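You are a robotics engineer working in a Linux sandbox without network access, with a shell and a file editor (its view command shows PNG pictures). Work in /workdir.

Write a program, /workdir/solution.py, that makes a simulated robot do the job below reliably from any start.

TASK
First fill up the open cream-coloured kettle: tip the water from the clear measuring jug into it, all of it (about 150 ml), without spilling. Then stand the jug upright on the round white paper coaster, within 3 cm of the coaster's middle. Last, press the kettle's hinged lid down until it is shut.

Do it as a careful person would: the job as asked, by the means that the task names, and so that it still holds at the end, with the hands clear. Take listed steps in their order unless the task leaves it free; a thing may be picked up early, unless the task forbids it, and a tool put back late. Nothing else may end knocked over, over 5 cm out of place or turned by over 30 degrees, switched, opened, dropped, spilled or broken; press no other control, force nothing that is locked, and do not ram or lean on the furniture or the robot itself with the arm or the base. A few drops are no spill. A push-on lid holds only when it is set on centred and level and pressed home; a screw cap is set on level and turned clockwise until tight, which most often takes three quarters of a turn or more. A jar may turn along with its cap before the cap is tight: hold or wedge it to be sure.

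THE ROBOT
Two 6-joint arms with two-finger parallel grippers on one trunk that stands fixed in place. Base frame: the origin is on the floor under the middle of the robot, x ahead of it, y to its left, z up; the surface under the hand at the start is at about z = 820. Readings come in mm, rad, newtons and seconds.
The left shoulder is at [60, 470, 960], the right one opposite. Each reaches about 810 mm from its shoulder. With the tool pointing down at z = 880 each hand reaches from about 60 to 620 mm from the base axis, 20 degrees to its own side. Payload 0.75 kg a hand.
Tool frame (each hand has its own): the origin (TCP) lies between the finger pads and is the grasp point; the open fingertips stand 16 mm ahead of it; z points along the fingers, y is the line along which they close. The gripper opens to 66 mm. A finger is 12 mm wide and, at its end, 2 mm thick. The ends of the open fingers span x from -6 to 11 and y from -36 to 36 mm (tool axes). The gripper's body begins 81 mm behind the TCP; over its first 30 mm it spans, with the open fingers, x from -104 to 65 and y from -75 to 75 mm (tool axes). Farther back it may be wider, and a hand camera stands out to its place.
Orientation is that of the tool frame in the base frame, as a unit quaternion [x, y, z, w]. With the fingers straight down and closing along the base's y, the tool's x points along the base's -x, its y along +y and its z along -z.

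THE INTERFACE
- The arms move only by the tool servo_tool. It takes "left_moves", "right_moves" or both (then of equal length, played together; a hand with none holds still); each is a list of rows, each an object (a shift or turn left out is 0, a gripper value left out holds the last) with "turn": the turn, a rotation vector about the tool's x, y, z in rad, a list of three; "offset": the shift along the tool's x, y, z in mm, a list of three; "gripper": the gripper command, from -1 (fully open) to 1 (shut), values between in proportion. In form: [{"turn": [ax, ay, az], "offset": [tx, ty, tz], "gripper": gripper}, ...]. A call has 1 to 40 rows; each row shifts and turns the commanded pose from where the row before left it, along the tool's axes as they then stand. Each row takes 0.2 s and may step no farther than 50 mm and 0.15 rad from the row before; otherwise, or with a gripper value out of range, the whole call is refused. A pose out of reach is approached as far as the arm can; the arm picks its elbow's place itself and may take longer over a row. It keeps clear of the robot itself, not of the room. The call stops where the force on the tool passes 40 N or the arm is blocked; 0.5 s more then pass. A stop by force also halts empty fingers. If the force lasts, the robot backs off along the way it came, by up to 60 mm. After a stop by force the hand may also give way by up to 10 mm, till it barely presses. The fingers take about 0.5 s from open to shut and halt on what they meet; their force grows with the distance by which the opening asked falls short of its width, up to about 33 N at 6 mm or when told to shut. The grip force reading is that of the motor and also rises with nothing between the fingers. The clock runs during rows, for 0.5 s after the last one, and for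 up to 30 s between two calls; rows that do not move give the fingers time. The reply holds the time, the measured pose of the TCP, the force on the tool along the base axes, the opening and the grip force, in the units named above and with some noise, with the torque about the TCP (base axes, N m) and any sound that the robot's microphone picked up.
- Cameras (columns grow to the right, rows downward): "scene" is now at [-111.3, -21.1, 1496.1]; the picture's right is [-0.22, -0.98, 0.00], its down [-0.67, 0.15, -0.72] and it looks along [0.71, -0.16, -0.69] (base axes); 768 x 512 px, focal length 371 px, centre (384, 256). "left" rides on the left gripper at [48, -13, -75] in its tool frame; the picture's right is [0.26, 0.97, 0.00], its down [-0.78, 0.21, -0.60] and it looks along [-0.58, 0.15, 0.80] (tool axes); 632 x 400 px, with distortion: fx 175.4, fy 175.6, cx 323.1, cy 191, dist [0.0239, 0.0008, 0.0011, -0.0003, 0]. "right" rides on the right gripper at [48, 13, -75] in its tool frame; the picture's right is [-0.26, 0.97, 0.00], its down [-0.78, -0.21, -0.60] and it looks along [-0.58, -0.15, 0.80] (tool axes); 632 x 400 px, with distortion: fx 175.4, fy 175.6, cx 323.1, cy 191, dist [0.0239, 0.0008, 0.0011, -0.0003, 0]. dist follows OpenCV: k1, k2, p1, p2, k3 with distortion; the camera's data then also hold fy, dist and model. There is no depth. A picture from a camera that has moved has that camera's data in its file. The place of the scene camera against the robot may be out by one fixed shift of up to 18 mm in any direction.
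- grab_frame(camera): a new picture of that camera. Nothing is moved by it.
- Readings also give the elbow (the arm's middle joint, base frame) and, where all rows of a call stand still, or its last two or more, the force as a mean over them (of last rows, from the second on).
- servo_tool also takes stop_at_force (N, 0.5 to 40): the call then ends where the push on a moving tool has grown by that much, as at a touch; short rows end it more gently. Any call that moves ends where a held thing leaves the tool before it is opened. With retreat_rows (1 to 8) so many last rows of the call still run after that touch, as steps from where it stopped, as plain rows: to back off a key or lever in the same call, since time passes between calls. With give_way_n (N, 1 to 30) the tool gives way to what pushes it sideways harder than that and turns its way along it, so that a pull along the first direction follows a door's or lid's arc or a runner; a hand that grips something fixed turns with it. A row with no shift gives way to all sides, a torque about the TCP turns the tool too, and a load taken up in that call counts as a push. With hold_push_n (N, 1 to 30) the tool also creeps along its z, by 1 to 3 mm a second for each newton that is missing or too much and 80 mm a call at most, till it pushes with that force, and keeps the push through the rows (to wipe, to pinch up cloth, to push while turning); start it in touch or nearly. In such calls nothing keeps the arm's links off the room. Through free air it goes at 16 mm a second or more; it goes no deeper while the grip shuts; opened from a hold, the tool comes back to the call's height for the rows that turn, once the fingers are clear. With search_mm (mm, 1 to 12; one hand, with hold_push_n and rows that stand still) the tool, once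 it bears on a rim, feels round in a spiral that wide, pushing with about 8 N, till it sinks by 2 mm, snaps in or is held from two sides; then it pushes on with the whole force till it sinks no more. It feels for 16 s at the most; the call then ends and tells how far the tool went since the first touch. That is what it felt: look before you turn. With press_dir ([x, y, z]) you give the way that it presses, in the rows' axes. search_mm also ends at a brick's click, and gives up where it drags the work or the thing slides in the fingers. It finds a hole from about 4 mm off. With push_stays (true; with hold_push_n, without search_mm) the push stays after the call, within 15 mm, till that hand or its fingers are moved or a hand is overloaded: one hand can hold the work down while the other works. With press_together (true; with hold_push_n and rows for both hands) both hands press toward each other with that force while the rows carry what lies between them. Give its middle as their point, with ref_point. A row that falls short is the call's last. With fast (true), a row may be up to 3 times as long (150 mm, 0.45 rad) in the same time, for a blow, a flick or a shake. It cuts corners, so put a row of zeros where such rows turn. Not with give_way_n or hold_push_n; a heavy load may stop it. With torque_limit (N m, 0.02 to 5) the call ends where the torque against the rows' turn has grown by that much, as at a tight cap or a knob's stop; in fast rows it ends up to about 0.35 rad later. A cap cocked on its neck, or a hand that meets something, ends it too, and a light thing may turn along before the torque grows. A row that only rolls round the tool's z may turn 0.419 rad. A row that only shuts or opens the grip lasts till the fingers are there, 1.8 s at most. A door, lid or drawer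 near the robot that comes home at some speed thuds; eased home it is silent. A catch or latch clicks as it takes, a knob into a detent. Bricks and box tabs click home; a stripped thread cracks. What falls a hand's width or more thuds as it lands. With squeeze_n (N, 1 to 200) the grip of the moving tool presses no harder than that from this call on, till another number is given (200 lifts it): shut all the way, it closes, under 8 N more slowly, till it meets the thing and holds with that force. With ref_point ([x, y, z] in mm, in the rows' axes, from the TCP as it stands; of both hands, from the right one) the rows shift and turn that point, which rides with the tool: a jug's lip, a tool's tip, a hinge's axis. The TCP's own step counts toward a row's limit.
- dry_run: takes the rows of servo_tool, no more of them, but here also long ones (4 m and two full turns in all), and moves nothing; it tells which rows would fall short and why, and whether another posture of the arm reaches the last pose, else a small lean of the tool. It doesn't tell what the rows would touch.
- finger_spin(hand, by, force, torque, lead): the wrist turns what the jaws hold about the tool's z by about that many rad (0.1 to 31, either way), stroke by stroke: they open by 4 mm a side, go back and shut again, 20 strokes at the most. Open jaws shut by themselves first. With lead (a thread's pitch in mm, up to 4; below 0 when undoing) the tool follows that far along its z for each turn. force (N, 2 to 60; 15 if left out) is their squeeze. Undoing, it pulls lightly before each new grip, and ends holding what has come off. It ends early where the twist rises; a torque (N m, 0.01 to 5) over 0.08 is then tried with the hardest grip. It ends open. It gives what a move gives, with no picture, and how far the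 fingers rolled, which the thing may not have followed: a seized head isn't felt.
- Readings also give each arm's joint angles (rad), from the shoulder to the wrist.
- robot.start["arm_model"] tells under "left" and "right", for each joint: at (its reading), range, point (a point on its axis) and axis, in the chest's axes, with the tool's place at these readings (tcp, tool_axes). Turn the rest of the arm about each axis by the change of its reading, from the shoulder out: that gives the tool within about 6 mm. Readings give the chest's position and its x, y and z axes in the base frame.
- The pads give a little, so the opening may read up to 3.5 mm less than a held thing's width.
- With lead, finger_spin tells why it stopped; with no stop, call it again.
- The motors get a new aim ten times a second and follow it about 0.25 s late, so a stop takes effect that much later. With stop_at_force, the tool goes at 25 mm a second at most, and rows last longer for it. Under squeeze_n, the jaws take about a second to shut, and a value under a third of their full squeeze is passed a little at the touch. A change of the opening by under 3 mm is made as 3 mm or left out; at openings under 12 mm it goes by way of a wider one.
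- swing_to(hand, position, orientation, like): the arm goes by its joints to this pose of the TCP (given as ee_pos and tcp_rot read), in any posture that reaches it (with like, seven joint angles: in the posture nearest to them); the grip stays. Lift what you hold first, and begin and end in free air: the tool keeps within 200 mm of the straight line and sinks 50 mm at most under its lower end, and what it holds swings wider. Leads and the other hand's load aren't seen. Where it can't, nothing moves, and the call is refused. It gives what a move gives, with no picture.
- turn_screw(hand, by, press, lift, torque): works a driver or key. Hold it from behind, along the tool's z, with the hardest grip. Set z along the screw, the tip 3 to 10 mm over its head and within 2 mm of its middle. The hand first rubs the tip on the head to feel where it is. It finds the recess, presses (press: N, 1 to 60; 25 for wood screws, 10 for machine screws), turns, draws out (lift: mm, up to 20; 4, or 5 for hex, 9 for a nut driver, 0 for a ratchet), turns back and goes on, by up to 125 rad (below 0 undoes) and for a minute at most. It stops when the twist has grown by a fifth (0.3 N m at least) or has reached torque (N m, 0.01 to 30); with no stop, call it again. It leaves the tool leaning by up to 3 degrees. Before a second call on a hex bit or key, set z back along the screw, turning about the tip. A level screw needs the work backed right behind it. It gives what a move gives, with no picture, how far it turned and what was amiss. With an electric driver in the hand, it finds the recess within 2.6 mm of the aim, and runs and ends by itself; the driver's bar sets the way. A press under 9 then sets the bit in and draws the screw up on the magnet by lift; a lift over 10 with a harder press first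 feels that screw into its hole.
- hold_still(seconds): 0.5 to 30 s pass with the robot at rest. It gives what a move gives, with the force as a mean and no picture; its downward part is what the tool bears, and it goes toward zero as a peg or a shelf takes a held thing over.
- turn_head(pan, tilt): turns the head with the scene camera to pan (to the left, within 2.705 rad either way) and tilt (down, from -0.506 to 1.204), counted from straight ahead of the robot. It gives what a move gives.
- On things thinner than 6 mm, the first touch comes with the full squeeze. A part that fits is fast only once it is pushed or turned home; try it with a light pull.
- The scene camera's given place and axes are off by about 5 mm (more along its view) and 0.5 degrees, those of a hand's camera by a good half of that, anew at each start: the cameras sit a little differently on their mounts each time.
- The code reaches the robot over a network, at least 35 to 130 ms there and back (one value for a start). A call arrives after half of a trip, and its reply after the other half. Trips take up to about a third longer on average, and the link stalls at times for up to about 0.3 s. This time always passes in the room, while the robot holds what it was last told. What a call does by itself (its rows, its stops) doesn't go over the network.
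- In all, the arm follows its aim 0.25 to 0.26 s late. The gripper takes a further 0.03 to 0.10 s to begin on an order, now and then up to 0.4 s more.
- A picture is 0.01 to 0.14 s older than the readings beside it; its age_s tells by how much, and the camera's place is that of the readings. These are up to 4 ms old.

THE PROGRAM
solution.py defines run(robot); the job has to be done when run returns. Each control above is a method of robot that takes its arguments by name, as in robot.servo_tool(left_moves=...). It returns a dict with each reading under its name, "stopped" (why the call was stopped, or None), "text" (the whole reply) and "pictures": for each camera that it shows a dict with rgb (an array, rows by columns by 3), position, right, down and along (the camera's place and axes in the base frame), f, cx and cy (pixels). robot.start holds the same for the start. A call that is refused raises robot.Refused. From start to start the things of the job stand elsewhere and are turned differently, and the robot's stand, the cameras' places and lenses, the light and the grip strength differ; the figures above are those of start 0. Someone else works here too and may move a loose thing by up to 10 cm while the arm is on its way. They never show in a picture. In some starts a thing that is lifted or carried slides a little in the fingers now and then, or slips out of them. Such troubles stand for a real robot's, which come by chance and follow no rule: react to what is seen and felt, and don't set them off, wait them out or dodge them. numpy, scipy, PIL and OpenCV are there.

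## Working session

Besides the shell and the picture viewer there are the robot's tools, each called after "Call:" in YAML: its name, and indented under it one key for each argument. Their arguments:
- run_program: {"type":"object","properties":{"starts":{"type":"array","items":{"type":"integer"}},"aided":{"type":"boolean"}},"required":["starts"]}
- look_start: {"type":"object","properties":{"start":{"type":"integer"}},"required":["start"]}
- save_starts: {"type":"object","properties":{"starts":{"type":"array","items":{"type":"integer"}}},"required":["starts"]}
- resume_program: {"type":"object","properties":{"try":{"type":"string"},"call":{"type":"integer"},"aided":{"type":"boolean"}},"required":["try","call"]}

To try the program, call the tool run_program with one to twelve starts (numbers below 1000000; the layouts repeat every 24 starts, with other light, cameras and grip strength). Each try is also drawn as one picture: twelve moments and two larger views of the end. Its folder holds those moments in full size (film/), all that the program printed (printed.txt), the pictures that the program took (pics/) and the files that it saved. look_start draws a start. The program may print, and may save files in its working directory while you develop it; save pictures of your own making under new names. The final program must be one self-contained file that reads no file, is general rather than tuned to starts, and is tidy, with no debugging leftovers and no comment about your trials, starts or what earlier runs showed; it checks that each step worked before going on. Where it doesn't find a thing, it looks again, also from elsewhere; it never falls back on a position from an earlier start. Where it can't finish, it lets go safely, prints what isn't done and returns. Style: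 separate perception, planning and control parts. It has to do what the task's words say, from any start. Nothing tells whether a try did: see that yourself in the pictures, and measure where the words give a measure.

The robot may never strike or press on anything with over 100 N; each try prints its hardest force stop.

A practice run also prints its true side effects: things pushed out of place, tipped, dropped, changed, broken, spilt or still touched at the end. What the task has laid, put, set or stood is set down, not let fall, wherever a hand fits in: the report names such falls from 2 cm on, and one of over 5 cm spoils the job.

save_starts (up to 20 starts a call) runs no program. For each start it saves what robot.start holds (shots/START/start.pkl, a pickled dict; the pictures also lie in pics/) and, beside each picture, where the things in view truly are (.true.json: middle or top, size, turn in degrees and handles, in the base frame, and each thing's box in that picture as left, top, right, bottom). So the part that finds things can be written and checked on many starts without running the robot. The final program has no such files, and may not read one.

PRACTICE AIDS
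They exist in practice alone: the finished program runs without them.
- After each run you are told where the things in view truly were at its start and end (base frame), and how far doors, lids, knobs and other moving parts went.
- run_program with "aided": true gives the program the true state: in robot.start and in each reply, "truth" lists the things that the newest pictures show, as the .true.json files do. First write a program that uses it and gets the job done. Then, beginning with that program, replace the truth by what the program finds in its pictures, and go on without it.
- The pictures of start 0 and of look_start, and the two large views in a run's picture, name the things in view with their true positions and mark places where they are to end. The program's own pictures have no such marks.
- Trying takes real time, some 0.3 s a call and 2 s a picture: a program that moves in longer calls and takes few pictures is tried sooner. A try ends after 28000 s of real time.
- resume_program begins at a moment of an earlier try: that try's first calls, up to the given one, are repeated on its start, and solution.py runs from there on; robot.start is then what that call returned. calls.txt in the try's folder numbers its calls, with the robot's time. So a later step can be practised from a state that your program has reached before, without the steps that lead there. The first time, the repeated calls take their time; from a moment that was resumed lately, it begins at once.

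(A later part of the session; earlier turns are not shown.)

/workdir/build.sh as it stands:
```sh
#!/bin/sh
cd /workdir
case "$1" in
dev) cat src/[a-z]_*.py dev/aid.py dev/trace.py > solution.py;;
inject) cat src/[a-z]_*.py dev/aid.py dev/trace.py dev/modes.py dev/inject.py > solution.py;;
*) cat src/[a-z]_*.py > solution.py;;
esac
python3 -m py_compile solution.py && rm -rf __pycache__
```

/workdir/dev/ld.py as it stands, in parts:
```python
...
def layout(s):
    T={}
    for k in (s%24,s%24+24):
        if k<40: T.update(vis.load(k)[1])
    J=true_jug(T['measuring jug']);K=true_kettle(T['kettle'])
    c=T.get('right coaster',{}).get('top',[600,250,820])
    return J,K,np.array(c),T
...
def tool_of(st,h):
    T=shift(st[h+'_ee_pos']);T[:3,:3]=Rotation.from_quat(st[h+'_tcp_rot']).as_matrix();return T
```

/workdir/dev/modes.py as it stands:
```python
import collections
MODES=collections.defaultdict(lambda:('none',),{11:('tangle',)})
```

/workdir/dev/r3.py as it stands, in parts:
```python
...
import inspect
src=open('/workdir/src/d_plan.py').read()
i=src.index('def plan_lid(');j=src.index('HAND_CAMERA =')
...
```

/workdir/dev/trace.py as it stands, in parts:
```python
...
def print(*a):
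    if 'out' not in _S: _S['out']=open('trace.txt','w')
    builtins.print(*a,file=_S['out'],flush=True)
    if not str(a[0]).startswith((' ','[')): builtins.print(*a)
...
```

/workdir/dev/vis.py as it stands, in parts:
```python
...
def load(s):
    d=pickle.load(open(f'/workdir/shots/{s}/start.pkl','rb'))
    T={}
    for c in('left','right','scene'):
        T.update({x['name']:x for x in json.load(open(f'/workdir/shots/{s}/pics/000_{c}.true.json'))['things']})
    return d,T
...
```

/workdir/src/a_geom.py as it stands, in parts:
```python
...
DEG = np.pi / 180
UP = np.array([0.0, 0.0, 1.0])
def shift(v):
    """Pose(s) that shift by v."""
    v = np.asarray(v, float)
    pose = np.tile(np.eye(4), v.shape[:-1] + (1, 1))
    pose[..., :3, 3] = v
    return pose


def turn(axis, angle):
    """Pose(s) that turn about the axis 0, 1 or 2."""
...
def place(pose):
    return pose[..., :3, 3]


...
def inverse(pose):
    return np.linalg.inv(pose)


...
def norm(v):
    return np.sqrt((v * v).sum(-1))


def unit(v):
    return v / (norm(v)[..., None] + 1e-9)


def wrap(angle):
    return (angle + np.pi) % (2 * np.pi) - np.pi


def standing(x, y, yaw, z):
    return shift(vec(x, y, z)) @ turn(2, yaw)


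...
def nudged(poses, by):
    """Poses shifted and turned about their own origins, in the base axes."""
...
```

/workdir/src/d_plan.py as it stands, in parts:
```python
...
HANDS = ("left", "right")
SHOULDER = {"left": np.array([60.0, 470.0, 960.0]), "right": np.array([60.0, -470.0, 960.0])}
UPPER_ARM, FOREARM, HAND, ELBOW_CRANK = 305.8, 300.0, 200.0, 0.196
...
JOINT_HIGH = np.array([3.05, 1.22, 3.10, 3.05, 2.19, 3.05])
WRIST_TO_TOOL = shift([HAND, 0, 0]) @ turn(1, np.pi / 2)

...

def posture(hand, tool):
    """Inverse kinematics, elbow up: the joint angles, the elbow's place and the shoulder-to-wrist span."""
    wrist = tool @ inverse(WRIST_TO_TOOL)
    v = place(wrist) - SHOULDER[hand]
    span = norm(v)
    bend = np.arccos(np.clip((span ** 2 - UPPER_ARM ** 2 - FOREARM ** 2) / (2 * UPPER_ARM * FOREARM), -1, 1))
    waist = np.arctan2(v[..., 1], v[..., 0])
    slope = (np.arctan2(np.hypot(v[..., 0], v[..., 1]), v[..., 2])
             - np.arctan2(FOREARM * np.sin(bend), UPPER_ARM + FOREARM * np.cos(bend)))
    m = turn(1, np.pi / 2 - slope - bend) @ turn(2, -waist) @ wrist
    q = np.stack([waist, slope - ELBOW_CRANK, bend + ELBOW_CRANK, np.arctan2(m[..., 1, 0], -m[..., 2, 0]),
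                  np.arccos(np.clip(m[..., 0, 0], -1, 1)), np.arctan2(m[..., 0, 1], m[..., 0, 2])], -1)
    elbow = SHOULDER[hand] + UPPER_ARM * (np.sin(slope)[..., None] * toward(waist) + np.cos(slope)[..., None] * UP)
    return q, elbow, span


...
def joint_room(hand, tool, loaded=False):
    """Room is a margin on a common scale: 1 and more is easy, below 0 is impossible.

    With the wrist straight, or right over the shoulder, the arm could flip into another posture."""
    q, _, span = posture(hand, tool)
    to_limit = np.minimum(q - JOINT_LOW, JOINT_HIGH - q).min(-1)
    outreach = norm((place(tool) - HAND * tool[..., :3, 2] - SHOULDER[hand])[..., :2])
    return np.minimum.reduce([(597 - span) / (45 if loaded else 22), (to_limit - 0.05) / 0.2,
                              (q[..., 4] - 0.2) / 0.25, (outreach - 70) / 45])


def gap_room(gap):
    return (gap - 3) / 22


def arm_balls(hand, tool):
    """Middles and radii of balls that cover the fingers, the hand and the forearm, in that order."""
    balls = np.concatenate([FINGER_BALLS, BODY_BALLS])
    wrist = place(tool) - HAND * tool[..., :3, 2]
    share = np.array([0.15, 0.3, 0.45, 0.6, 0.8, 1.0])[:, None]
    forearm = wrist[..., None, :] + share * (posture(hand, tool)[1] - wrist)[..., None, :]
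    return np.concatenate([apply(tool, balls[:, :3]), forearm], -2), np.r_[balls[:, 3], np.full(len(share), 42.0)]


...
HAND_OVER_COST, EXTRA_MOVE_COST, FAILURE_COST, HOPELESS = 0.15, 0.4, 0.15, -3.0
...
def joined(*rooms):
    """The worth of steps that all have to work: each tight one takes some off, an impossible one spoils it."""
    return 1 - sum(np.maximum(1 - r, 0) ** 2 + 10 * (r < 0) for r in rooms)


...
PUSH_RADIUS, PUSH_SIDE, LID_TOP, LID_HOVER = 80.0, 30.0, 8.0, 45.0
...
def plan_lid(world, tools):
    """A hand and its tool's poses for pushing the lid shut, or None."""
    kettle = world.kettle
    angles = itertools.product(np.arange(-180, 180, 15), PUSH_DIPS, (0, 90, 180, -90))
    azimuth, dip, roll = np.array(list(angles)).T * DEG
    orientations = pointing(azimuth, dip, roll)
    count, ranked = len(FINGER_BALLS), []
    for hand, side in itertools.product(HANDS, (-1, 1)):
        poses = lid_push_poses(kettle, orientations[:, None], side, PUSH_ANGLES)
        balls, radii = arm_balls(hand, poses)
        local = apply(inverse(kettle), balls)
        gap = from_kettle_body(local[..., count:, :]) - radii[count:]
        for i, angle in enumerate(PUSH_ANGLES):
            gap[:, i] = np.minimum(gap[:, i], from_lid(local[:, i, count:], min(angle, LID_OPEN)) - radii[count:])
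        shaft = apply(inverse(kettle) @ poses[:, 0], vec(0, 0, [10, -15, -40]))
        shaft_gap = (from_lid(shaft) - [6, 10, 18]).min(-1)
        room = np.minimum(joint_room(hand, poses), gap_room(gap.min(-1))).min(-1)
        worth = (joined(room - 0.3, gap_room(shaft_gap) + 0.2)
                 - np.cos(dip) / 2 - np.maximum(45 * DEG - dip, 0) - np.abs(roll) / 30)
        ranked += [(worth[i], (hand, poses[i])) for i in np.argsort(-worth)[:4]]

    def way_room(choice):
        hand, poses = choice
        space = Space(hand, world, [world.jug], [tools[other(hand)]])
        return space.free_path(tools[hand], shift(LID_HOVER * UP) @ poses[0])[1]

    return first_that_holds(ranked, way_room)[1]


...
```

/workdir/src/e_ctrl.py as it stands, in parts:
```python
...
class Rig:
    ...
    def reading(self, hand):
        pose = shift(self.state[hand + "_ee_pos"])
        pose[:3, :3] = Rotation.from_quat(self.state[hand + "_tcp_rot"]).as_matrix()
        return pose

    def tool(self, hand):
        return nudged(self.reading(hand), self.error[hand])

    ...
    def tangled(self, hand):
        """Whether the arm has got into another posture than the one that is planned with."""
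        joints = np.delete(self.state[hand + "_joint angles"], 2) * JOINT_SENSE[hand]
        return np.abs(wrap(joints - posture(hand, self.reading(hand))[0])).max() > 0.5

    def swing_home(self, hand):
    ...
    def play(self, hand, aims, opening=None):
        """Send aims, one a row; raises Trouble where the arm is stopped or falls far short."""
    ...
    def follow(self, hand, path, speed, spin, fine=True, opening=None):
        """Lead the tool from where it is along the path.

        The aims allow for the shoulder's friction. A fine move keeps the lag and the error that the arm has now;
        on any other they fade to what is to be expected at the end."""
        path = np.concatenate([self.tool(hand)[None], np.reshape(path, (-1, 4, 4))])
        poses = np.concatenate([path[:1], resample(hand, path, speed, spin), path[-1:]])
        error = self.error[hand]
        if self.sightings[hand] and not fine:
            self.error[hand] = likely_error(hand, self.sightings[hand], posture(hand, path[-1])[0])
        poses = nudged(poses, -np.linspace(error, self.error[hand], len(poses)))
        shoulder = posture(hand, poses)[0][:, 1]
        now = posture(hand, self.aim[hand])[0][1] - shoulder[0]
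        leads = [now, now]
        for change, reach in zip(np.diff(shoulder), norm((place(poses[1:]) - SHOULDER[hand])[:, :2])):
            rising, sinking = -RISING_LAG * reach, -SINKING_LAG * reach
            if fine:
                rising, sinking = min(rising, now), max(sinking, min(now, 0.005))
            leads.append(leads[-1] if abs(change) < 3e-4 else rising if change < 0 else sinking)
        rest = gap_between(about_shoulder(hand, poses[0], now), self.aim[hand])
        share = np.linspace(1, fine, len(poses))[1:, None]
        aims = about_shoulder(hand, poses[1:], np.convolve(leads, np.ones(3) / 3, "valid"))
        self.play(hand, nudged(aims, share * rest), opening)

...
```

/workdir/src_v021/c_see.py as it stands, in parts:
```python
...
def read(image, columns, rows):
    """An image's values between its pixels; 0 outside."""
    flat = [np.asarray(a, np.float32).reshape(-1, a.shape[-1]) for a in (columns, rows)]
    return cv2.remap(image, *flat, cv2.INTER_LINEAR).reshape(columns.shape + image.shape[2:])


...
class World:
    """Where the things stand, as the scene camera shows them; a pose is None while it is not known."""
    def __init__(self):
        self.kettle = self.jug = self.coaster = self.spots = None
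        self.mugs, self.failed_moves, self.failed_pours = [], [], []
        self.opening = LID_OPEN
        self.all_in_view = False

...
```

```bash
cd /workdir && sed -n '/shut_lid/,$p' runs/025_start325/trace.txt | cut -c1-200 | head -40; cat > solution.py <<'E'
def run(robot):
    print("\n".join(l for l in robot.start["text"].split("\n") if not l.startswith(("left","chest","head"))))
E
```

```text
[120 t212.2] shut_lid 
    121 world K [486.0, -104.0, -82.0] J [627.0, 255.0, 90.0] C [627.0, 249.0, 0.0]  TRUE [477.0, -96.0, -82.0] [611.0, 253.0, 88.0] [611.0, 250.0]
      lid_raised 0.53
[121 t212.2] travel ('right', [441.0, -130.0, 1109.0], [0.28, 0.16, -0.95])
      122 follow right err [-2.4, -1.8, 3.9, -0.1, -0.3, -0.5] lag [1.0, 0.0, 5.0] F [-4.0, -5.0, -2.0] w 65.7
    123 world K [486.0, -104.0, -82.0] J [626.0, 255.0, 90.0] C [627.0, 249.0, 0.0]  TRUE [477.0, -96.0, -82.0] [611.0, 253.0, 88.0] [611.0, 250.0]
      124 locate kettle x1 q0.62 [-5.8, 6.0, -12.9, -1.9, 1.6, -1.1]
[124 t218.4] travel ('right', [436.0, -19.0, 1151.0], [0.5, 0.29, -0.82])
      125 follow right err [-2.8, 1.5, 4.1, -0.2, -0.4, 0.2] lag [1.0, -5.0, 7.0] F [-8.0, -11.0, -8.0] w 0.0
    126 world K [486.0, -103.0, -82.0] J [626.0, 255.0, 90.0] C [627.0, 249.0, 0.0]  TRUE [477.0, -96.0, -82.0] [611.0, 253.0, 88.0] [611.0, 250.0]
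      127 follow right err [2.8, 4.1, -16.9, -1.4, 0.7, -0.1] lag [-1.0, -7.0, 24.0] F [16.0, 25.0, 9.0] w 0.0
      128 follow right err [0.1, -0.8, -1.6, -0.3, 0.1, -0.2] lag [-1.0, -7.0, 25.0] F [6.0, 9.0, -2.0] w 0.0
[128 t233.7] press_lid 
      129 follow right err [0.1, 0.3, 6.4, 0.8, -0.5, 0.1] lag [-1.0, -4.0, 16.0] F [9.0, 10.0, -0.0] w 0.0
     NOTE 130 None ['heard: click']
      130 follow right err [-0.4, 1.0, 4.5, 0.2, -0.4, 0.0] lag [2.0, -3.0, -4.0] F [-2.0, -1.0, 4.0] w 0.0
      131 follow right err [-1.0, -0.7, 0.4, -0.3, -0.2, -0.5] lag [0.0, 0.0, 2.0] F [-11.0, -13.0, -8.0] w 0.0
[131 t242.9] travel ('right', [300.0, -470.0, 1158.0], [-0.01, -0.0, -1.0])
      132 follow right err [-0.5, 1.9, 3.9, -0.1, -0.5, -0.0] lag [-2.0, -2.0, -1.0] F [9.0, 2.0, 8.0] w 65.8
    133 world K [487.0, -103.0, -82.0] J [626.0, 255.0, 90.0] C [627.0, 249.0, 0.0]  TRUE [477.0, -96.0, -82.0] [611.0, 253.0, 88.0] [611.0, 250.0]
      lid_raised 0.20
Done: shut the lid
[133 t246.5] withdraw 
[133 t246.5] stand_jug_on_coaster 
    134 world K [487.0, -103.0, -82.0] J [626.0, 255.0, 90.0] C [627.0, 249.0, 0.0]  TRUE [477.0, -96.0, -82.0] [611.0, 253.0, 88.0] [611.0, 250.0]
[134 t246.5] look_for_coaster 
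Done: see that the jug is still on the coaster
```

Call:
resume_program:
  try: "024_start325"
  call: 126

```text
start 325: the program ran to its end; ended at 229 s after 0 calls; force stops 0; side effects: none; picture: runs/026_start325/film.png
truly, at the start (base frame, mm): measuring jug middle [447.0, 196.0, 892.0], turned -90.0 degrees; kettle middle [473.0, -65.0, 918.0], turned 98.0 degrees; right coaster top [611.0, 250.0, 820.0], turned -111.0 degrees; kettle lid middle [469.0, -43.0, 1076.0], turned to 81.8 degrees (shut 0.0, open 82.0); cleaning cloth middle [497.0, 448.0, 823.0], its own corners [[387.0, 563.0, 823.0], [381.0, 345.0, 823.0], [601.0, 338.0, 823.0], [607.0, 556.0, 823.0]], 100% lying open; make-up mirror arm middle [582.0, 732.0, 1380.0], turned to 60.0 degrees (shut 0.0, open 60.0)
truly, at the end (base frame, mm): measuring jug middle [611.0, 241.0, 893.0], turned -90.0 degrees; kettle middle [473.0, -65.0, 918.0], turned 98.0 degrees; right coaster top [611.0, 250.0, 820.0], turned -111.0 degrees; kettle lid middle [469.0, -43.0, 1076.0], turned to 81.8 degrees (shut 0.0, open 82.0); kettle switch middle [565.0, -28.0, 842.0], turned to 0.0 degrees (shut 0.0, open 14.0); cleaning cloth middle [497.0, 448.0, 823.0], its own corners [[387.0, 563.0, 823.0], [381.0, 345.0, 823.0], [601.0, 338.0, 823.0], [607.0, 556.0, 823.0]], 100% lying open; make-up mirror arm middle [582.0, 732.0, 1380.0], turned to 60.0 degrees (shut 0.0, open 60.0)
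truly, parts that move: kettle lid turns from 0 (shut) to 82 (open) degrees: 81.8 at the start, 81.8 to 81.8 on the way, 81.8 at the end; make-up mirror arm turns from 0 (shut) to 60 (open) degrees: 60 at the start, 60 to 60 on the way, 60 at the end; kettle switch turns from 0 (shut) to 14 (open) degrees: 0 at the start, 0 to 0 on the way, 0 at the end; top linen drawer slides from 0 (shut) to 360 (open) mm: 0 at the start, 0 to 0 on the way, 0 at the end; small spray bottle trigger turns from 0 (shut) to 20 (open) degrees: -0 at the start, -0 to -0 on the way, -0 at the end
clock: 228.5
right_ee_pos: [430.9, -13.9, 1155.8]
right_tcp_rot: [-0.225, 0.927, 0.06, 0.295]
right_contact_force: [-5.6, -9.4, -5.1]
right_torque: [0.18, -0.2, -0.04]
right_grip_width: 0.0
right_finger_force: 25.5
right_joint angles: [0.99, 0.702, 0.0, 0.271, -0.305, 1.628, 0.412]
right_elbow: [190.9, -269.9, 1151.2]
right joints allow a turn about the tool's z of: [2.618, -3.316]
```

Call:
resume_program:
  try: "024_start325"
  call: 127

```text
start 325: the program ran to its end; ended at 230 s after 0 calls; force stops 0; side effects: none; picture: runs/027_start325/film.png
truly, at the start (base frame, mm): measuring jug middle [447.0, 196.0, 892.0], turned -90.0 degrees; kettle middle [473.0, -65.0, 918.0], turned 98.0 degrees; right coaster top [611.0, 250.0, 820.0], turned -111.0 degrees; kettle lid middle [469.0, -43.0, 1076.0], turned to 81.8 degrees (shut 0.0, open 82.0); cleaning cloth middle [497.0, 448.0, 823.0], its own corners [[387.0, 563.0, 823.0], [381.0, 345.0, 823.0], [601.0, 338.0, 823.0], [607.0, 556.0, 823.0]], 100% lying open; make-up mirror arm middle [582.0, 732.0, 1380.0], turned to 60.0 degrees (shut 0.0, open 60.0)
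truly, at the end (base frame, mm): measuring jug middle [611.0, 241.0, 893.0], turned -90.0 degrees; kettle middle [473.0, -65.0, 918.0], turned 98.0 degrees; kettle lid middle [469.0, -43.0, 1076.0], turned to 81.8 degrees (shut 0.0, open 82.0); kettle switch middle [565.0, -28.0, 842.0], turned to 0.0 degrees (shut 0.0, open 14.0); cleaning cloth middle [497.0, 448.0, 823.0], its own corners [[387.0, 563.0, 823.0], [381.0, 345.0, 823.0], [601.0, 338.0, 823.0], [607.0, 556.0, 823.0]], 100% lying open; make-up mirror arm middle [582.0, 732.0, 1380.0], turned to 60.0 degrees (shut 0.0, open 60.0)
truly, parts that move: kettle lid turns from 0 (shut) to 82 (open) degrees: 81.8 at the start, 81.8 to 81.8 on the way, 81.8 at the end; make-up mirror arm turns from 0 (shut) to 60 (open) degrees: 60 at the start, 60 to 60 on the way, 60 at the end; kettle switch turns from 0 (shut) to 14 (open) degrees: 0 at the start, 0 to 0 on the way, 0 at the end
clock: 229.7
right_ee_pos: [436.6, -11.6, 1146.6]
right_tcp_rot: [-0.225, 0.928, 0.058, 0.292]
right_contact_force: [-2.3, -4.1, 0.4]
right_torque: [0.02, -0.03, -0.09]
right_grip_width: 0.0
right_finger_force: 25.5
right_joint angles: [0.983, 0.745, 0.0, 0.218, -0.3, 1.642, 0.401]
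right_elbow: [196.9, -263.9, 1140.2]
right joints allow a turn about the tool's z of: [0.0, 0.0]
```

```bash
cd /workdir && cat > dev/lidsp.py <<'E'
from ld import *
for s in map(int,sys.argv[1:] or range(24)):
    st=vis.load(s)[0]; J,K,c,T=layout(s); w=World(); w.kettle=K; w.jug=standing(c[0],c[1],1,820); w.mugs=[]
    h,P=plan_lid(w,{h:tool_of(st,h) for h in HANDS})
    P=np.concatenate([[shift(LID_HOVER*UP)@P[0]],P])
    print(s,h[0],'dip%d'%round(-np.arcsin(P[0,2,2])/DEG),int(posture(h,P)[2].max()),'%.1f'%joint_room(h,P).min(),end=' | ')
E
cd dev; OMP_NUM_THREADS=1 python3 lidsp.py; cd ..; python3 - <<'E'
def sub(f,a,b):
    s=open(f).read(); assert s.count(a)==1,(f,a,s.count(a)); open(f,'w').write(s.replace(a,b))
P,C,J='src/d_plan.py','src/e_ctrl.py','src/f_job.py'
sub(P,'''        room = np.minimum(joint_room(hand, poses), gap_room(gap.min(-1))).min(-1)
        worth = (joined(room - 0.3, gap_room(shaft_gap) + 0.2)
''','''        room = np.minimum(joint_room(hand, poses), gap_room(gap.min(-1))).min(-1)
        hover_room = joint_room(hand, shift(LID_HOVER * UP) @ poses[:, 0], loaded=True)
        worth = (joined(room - 0.3, gap_room(shaft_gap) + 0.2, hover_room)
''')
E
echo; cd dev; OMP_NUM_THREADS=1 python3 lidsp.py
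```

```text
0 r dip45 574 1.0 | 1 r dip78 588 0.4 | 2 r dip65 596 0.0 | 3 r dip78 563 1.5 | 4 r dip65 592 0.2 | 5 r dip78 546 1.7 | 6 r dip78 591 0.3 | 7 r dip45 596 0.0 | 8 r dip65 566 1.4 | 9 r dip78 569 0.7 | 10 r dip55 589 0.3 | 11 r dip78 557 0.8 | 12 r dip65 576 0.9 | 13 r dip55 598 -0.0 | 14 r dip78 559 1.3 | 15 r dip78 576 0.6 | 16 r dip65 594 0.1 | 17 r dip78 583 0.6 | 18 r dip78 572 0.7 | 19 r dip65 586 0.5 | 20 r dip78 589 0.4 | 21 r dip65 597 -0.0 | 22 r dip65 596 0.0 | 23 r dip78 585 0.5 | 
0 r dip45 574 1.0 | 1 r dip65 544 2.4 | 2 r dip45 556 1.8 | 3 r dip78 561 1.6 | 4 l dip35 572 1.1 | 5 r dip78 546 1.7 | 6 r dip65 531 3.0 | 7 r dip45 570 1.2 | 8 r dip65 560 1.7 | 9 r dip78 546 1.8 | 10 r dip45 556 1.8 | 11 r dip78 548 1.2 | 12 r dip55 550 2.1 | 13 r dip45 563 1.5 | 14 r dip78 559 1.3 | 15 r dip78 540 2.2 | 16 r dip45 554 1.9 | 17 r dip65 537 2.7 | 18 r dip78 548 1.8 | 19 r dip55 544 2.4 | 20 r dip65 547 2.2 | 21 r dip45 571 1.1 | 22 r dip45 563 1.5 | 23 r dip65 547 2.3 | 
```

```bash
cd /workdir && python3 - <<'E'
def sub(f,a,b):
    s=open(f).read(); assert s.count(a)==1,(f,a,s.count(a)); open(f,'w').write(s.replace(a,b))
P,C,J,S='src/d_plan.py','src/e_ctrl.py','src/f_job.py','src/c_see.py'
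sub(P,'''WRIST_TO_TOOL = ''','''LONGEST_SPAN = 597.0        # from shoulder to wrist; a straighter elbow may lock
WRIST_TO_TOOL = ''')
sub(P,'''def posture(hand, tool):''','''def wrist_from_shoulder(hand, tool):
    return place(tool) - HAND * tool[..., :3, 2] - SHOULDER[hand]


def within_reach(hand, tools):
    """Tool poses, drawn toward the shoulder where they lie too far from it."""
    outward = wrist_from_shoulder(hand, tools)
    return shift(-unit(outward) * np.maximum(norm(outward) - LONGEST_SPAN, 0)[..., None]) @ tools


def posture(hand, tool):''')
sub(P,'''    wrist = tool @ inverse(WRIST_TO_TOOL)
    v = place(wrist) - SHOULDER[hand]
''','''    v = wrist_from_shoulder(hand, tool)
''')
sub(P,"turn(2, -waist) @ wrist\n","turn(2, -waist) @ tool @ inverse(WRIST_TO_TOOL)\n")
sub(P,'''norm((place(tool) - HAND * tool[..., :3, 2] - SHOULDER[hand])[..., :2])''','''norm(wrist_from_shoulder(hand, tool)[..., :2])''')
sub(P,"[(597 - span) /","[(LONGEST_SPAN - span) /")
sub(P,"    wrist = place(tool) - HAND * tool[..., :3, 2]\n","    wrist = SHOULDER[hand] + wrist_from_shoulder(hand, tool)\n")
sub(P,'''                 - np.cos(dip) / 2 - np.maximum(45 * DEG - dip, 0) - np.abs(roll) / 30)
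''','''                 - np.cos(dip) / 2 - np.maximum(45 * DEG - dip, 0) - np.abs(roll) / 30)
        for tried_hand, tried_poses in world.tried_pushes:
            worth -= FAILURE_COST * (tried_hand == hand) * np.maximum(1 + poses[:, 0, :3, 2] @ tried_poses[0, :3, 2], 0)
''')
sub(S,"self.mugs, self.failed_moves, self.failed_pours = [], [], []","self.mugs, self.failed_moves, self.failed_pours, self.tried_pushes = [], [], [], []")
sub(J,'''        hand, poses = choice
        vantage''','''        world.tried_pushes.append(choice)
        hand, poses = choice
        vantage''')
sub(C,"self.play(hand, nudged(aims, share * rest), opening)","self.play(hand, within_reach(hand, nudged(aims, share * rest)), opening)")
sub(C,'''        """Whether the arm has got into another posture than the one that is planned with."""''','''        """Whether the arm has got into another posture than the one that is planned with, or its elbow is straight."""''')
sub(C,'''        return np.abs(wrap(joints - posture(hand, self.reading(hand))[0])).max() > 0.5
''','''        return joints[2] < ELBOW_CRANK + 0.15 or np.abs(wrap(joints - posture(hand, self.reading(hand))[0])).max() > 0.5
''')
E
cd dev; cat > spans.py <<'E'
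from ld import *
rows=[]
for f in sorted(glob.glob('../runs/01[578]*/log.pkl')+glob.glob('../runs/02*/log.pkl')):
    L=pickle.load(open(f,'rb')); best={}
    for i,(n,t,k,d) in enumerate(L):
        for h in HANDS:
            if h+'_moves' in k:
                s=norm(wrist_from_shoulder(h,tool_of(d,h))); best[t]=max(best.get(t,0),s)
    rows+=[(int(s),t,f[8:-8]) for t,s in best.items() if s>580]
print(sorted(rows)[::-1])
E
OMP_NUM_THREADS=1 python3 spans.py
```

```text
[(604, 'shut_lid', '025_start325'), (603, 'press_lid', '017_start82035'), (603, 'press_lid', '015_start104'), (600, 'shut_lid', '017_start392186'), (600, 'press_lid', '018_start2403'), (598, 'post_observer', '018_start2400'), (596, 'shut_lid', '018_start2404'), (595, 'shut_lid', '015_start103'), (594, 'shut_lid', '018_start2416'), (594, 'shut_lid', '017_start247180'), (593, 'press_lid', '015_start14'), (592, 'shut_lid', '020_start2416'), (592, 'press_lid', '020_start2408'), (591, 'shut_lid', '015_start21'), (591, 'post_observer', '020_start2408'), (591, 'carry', '018_start2400'), (590, 'shut_lid', '018_start2401'), (590, 'shut_lid', '017_start980228'), (590, 'shut_lid', '017_start564406'), (590, 'shut_lid', '015_start22'), (589, 'shut_lid', '017_start732841'), (588, 'withdraw', '015_start22'), (588, 'touch_down', '015_start22'), (588, 'carry', '015_start22'), (587, 'shut_lid', '022_start323'), (587, 'press_lid', '018_start2417'), (585, 'shut_lid', '020_start2402'), (585, 'shut_lid', '017_start834167'), (585, 'post_observer', '020_start2402'), (584, 'shut_lid', '018_start2402'), (584, 'shut_lid', '017_start402261'), (584, 'post_observer', '015_start101'), (583, 'steer_in', '015_start14'), (583, 'shut_lid', '018_start2417'), (582, 'shut_lid', '020_start2410'), (582, 'shut_lid', '015_start19'), (581, 'withdraw',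 '018_start2401'), (581, 'press_lid', '018_start2401'), (581, 'post_observer', '015_start14'), (581, 'post_observer', '015_start105'), (580, 'shut_lid', '017_start585246'), (580, 'shut_lid', '015_start106')]
```

```bash
cd /workdir && ./build.sh && cd dev && OMP_NUM_THREADS=1 python3 feas.py 4 13 | cut -c1-250
```

```text
4 16 spots 4 mugs | pour right g1 take 1.3 w1.00 m29 route 1.4 sp 504,496 | down ([359.0, 119.0], 90) | left g1 ([662.0, 168.0], 80) take [1.3 1.3] sp 457,537 | lid right 4.0
13 15 spots 3 mugs | no coaster | STAGE left g1 ([471.0, 223.0], 91)->([431.0, 183.0], 105) sp 410,475 | pour right g1 take 0.7 w1.00 m31 route 2.0 sp 555,542 | down ([431.0, 183.0], 105) | left g1 ([611.0, 250.0], 90) take [0.7 1.3] sp 475,477 | lid
```

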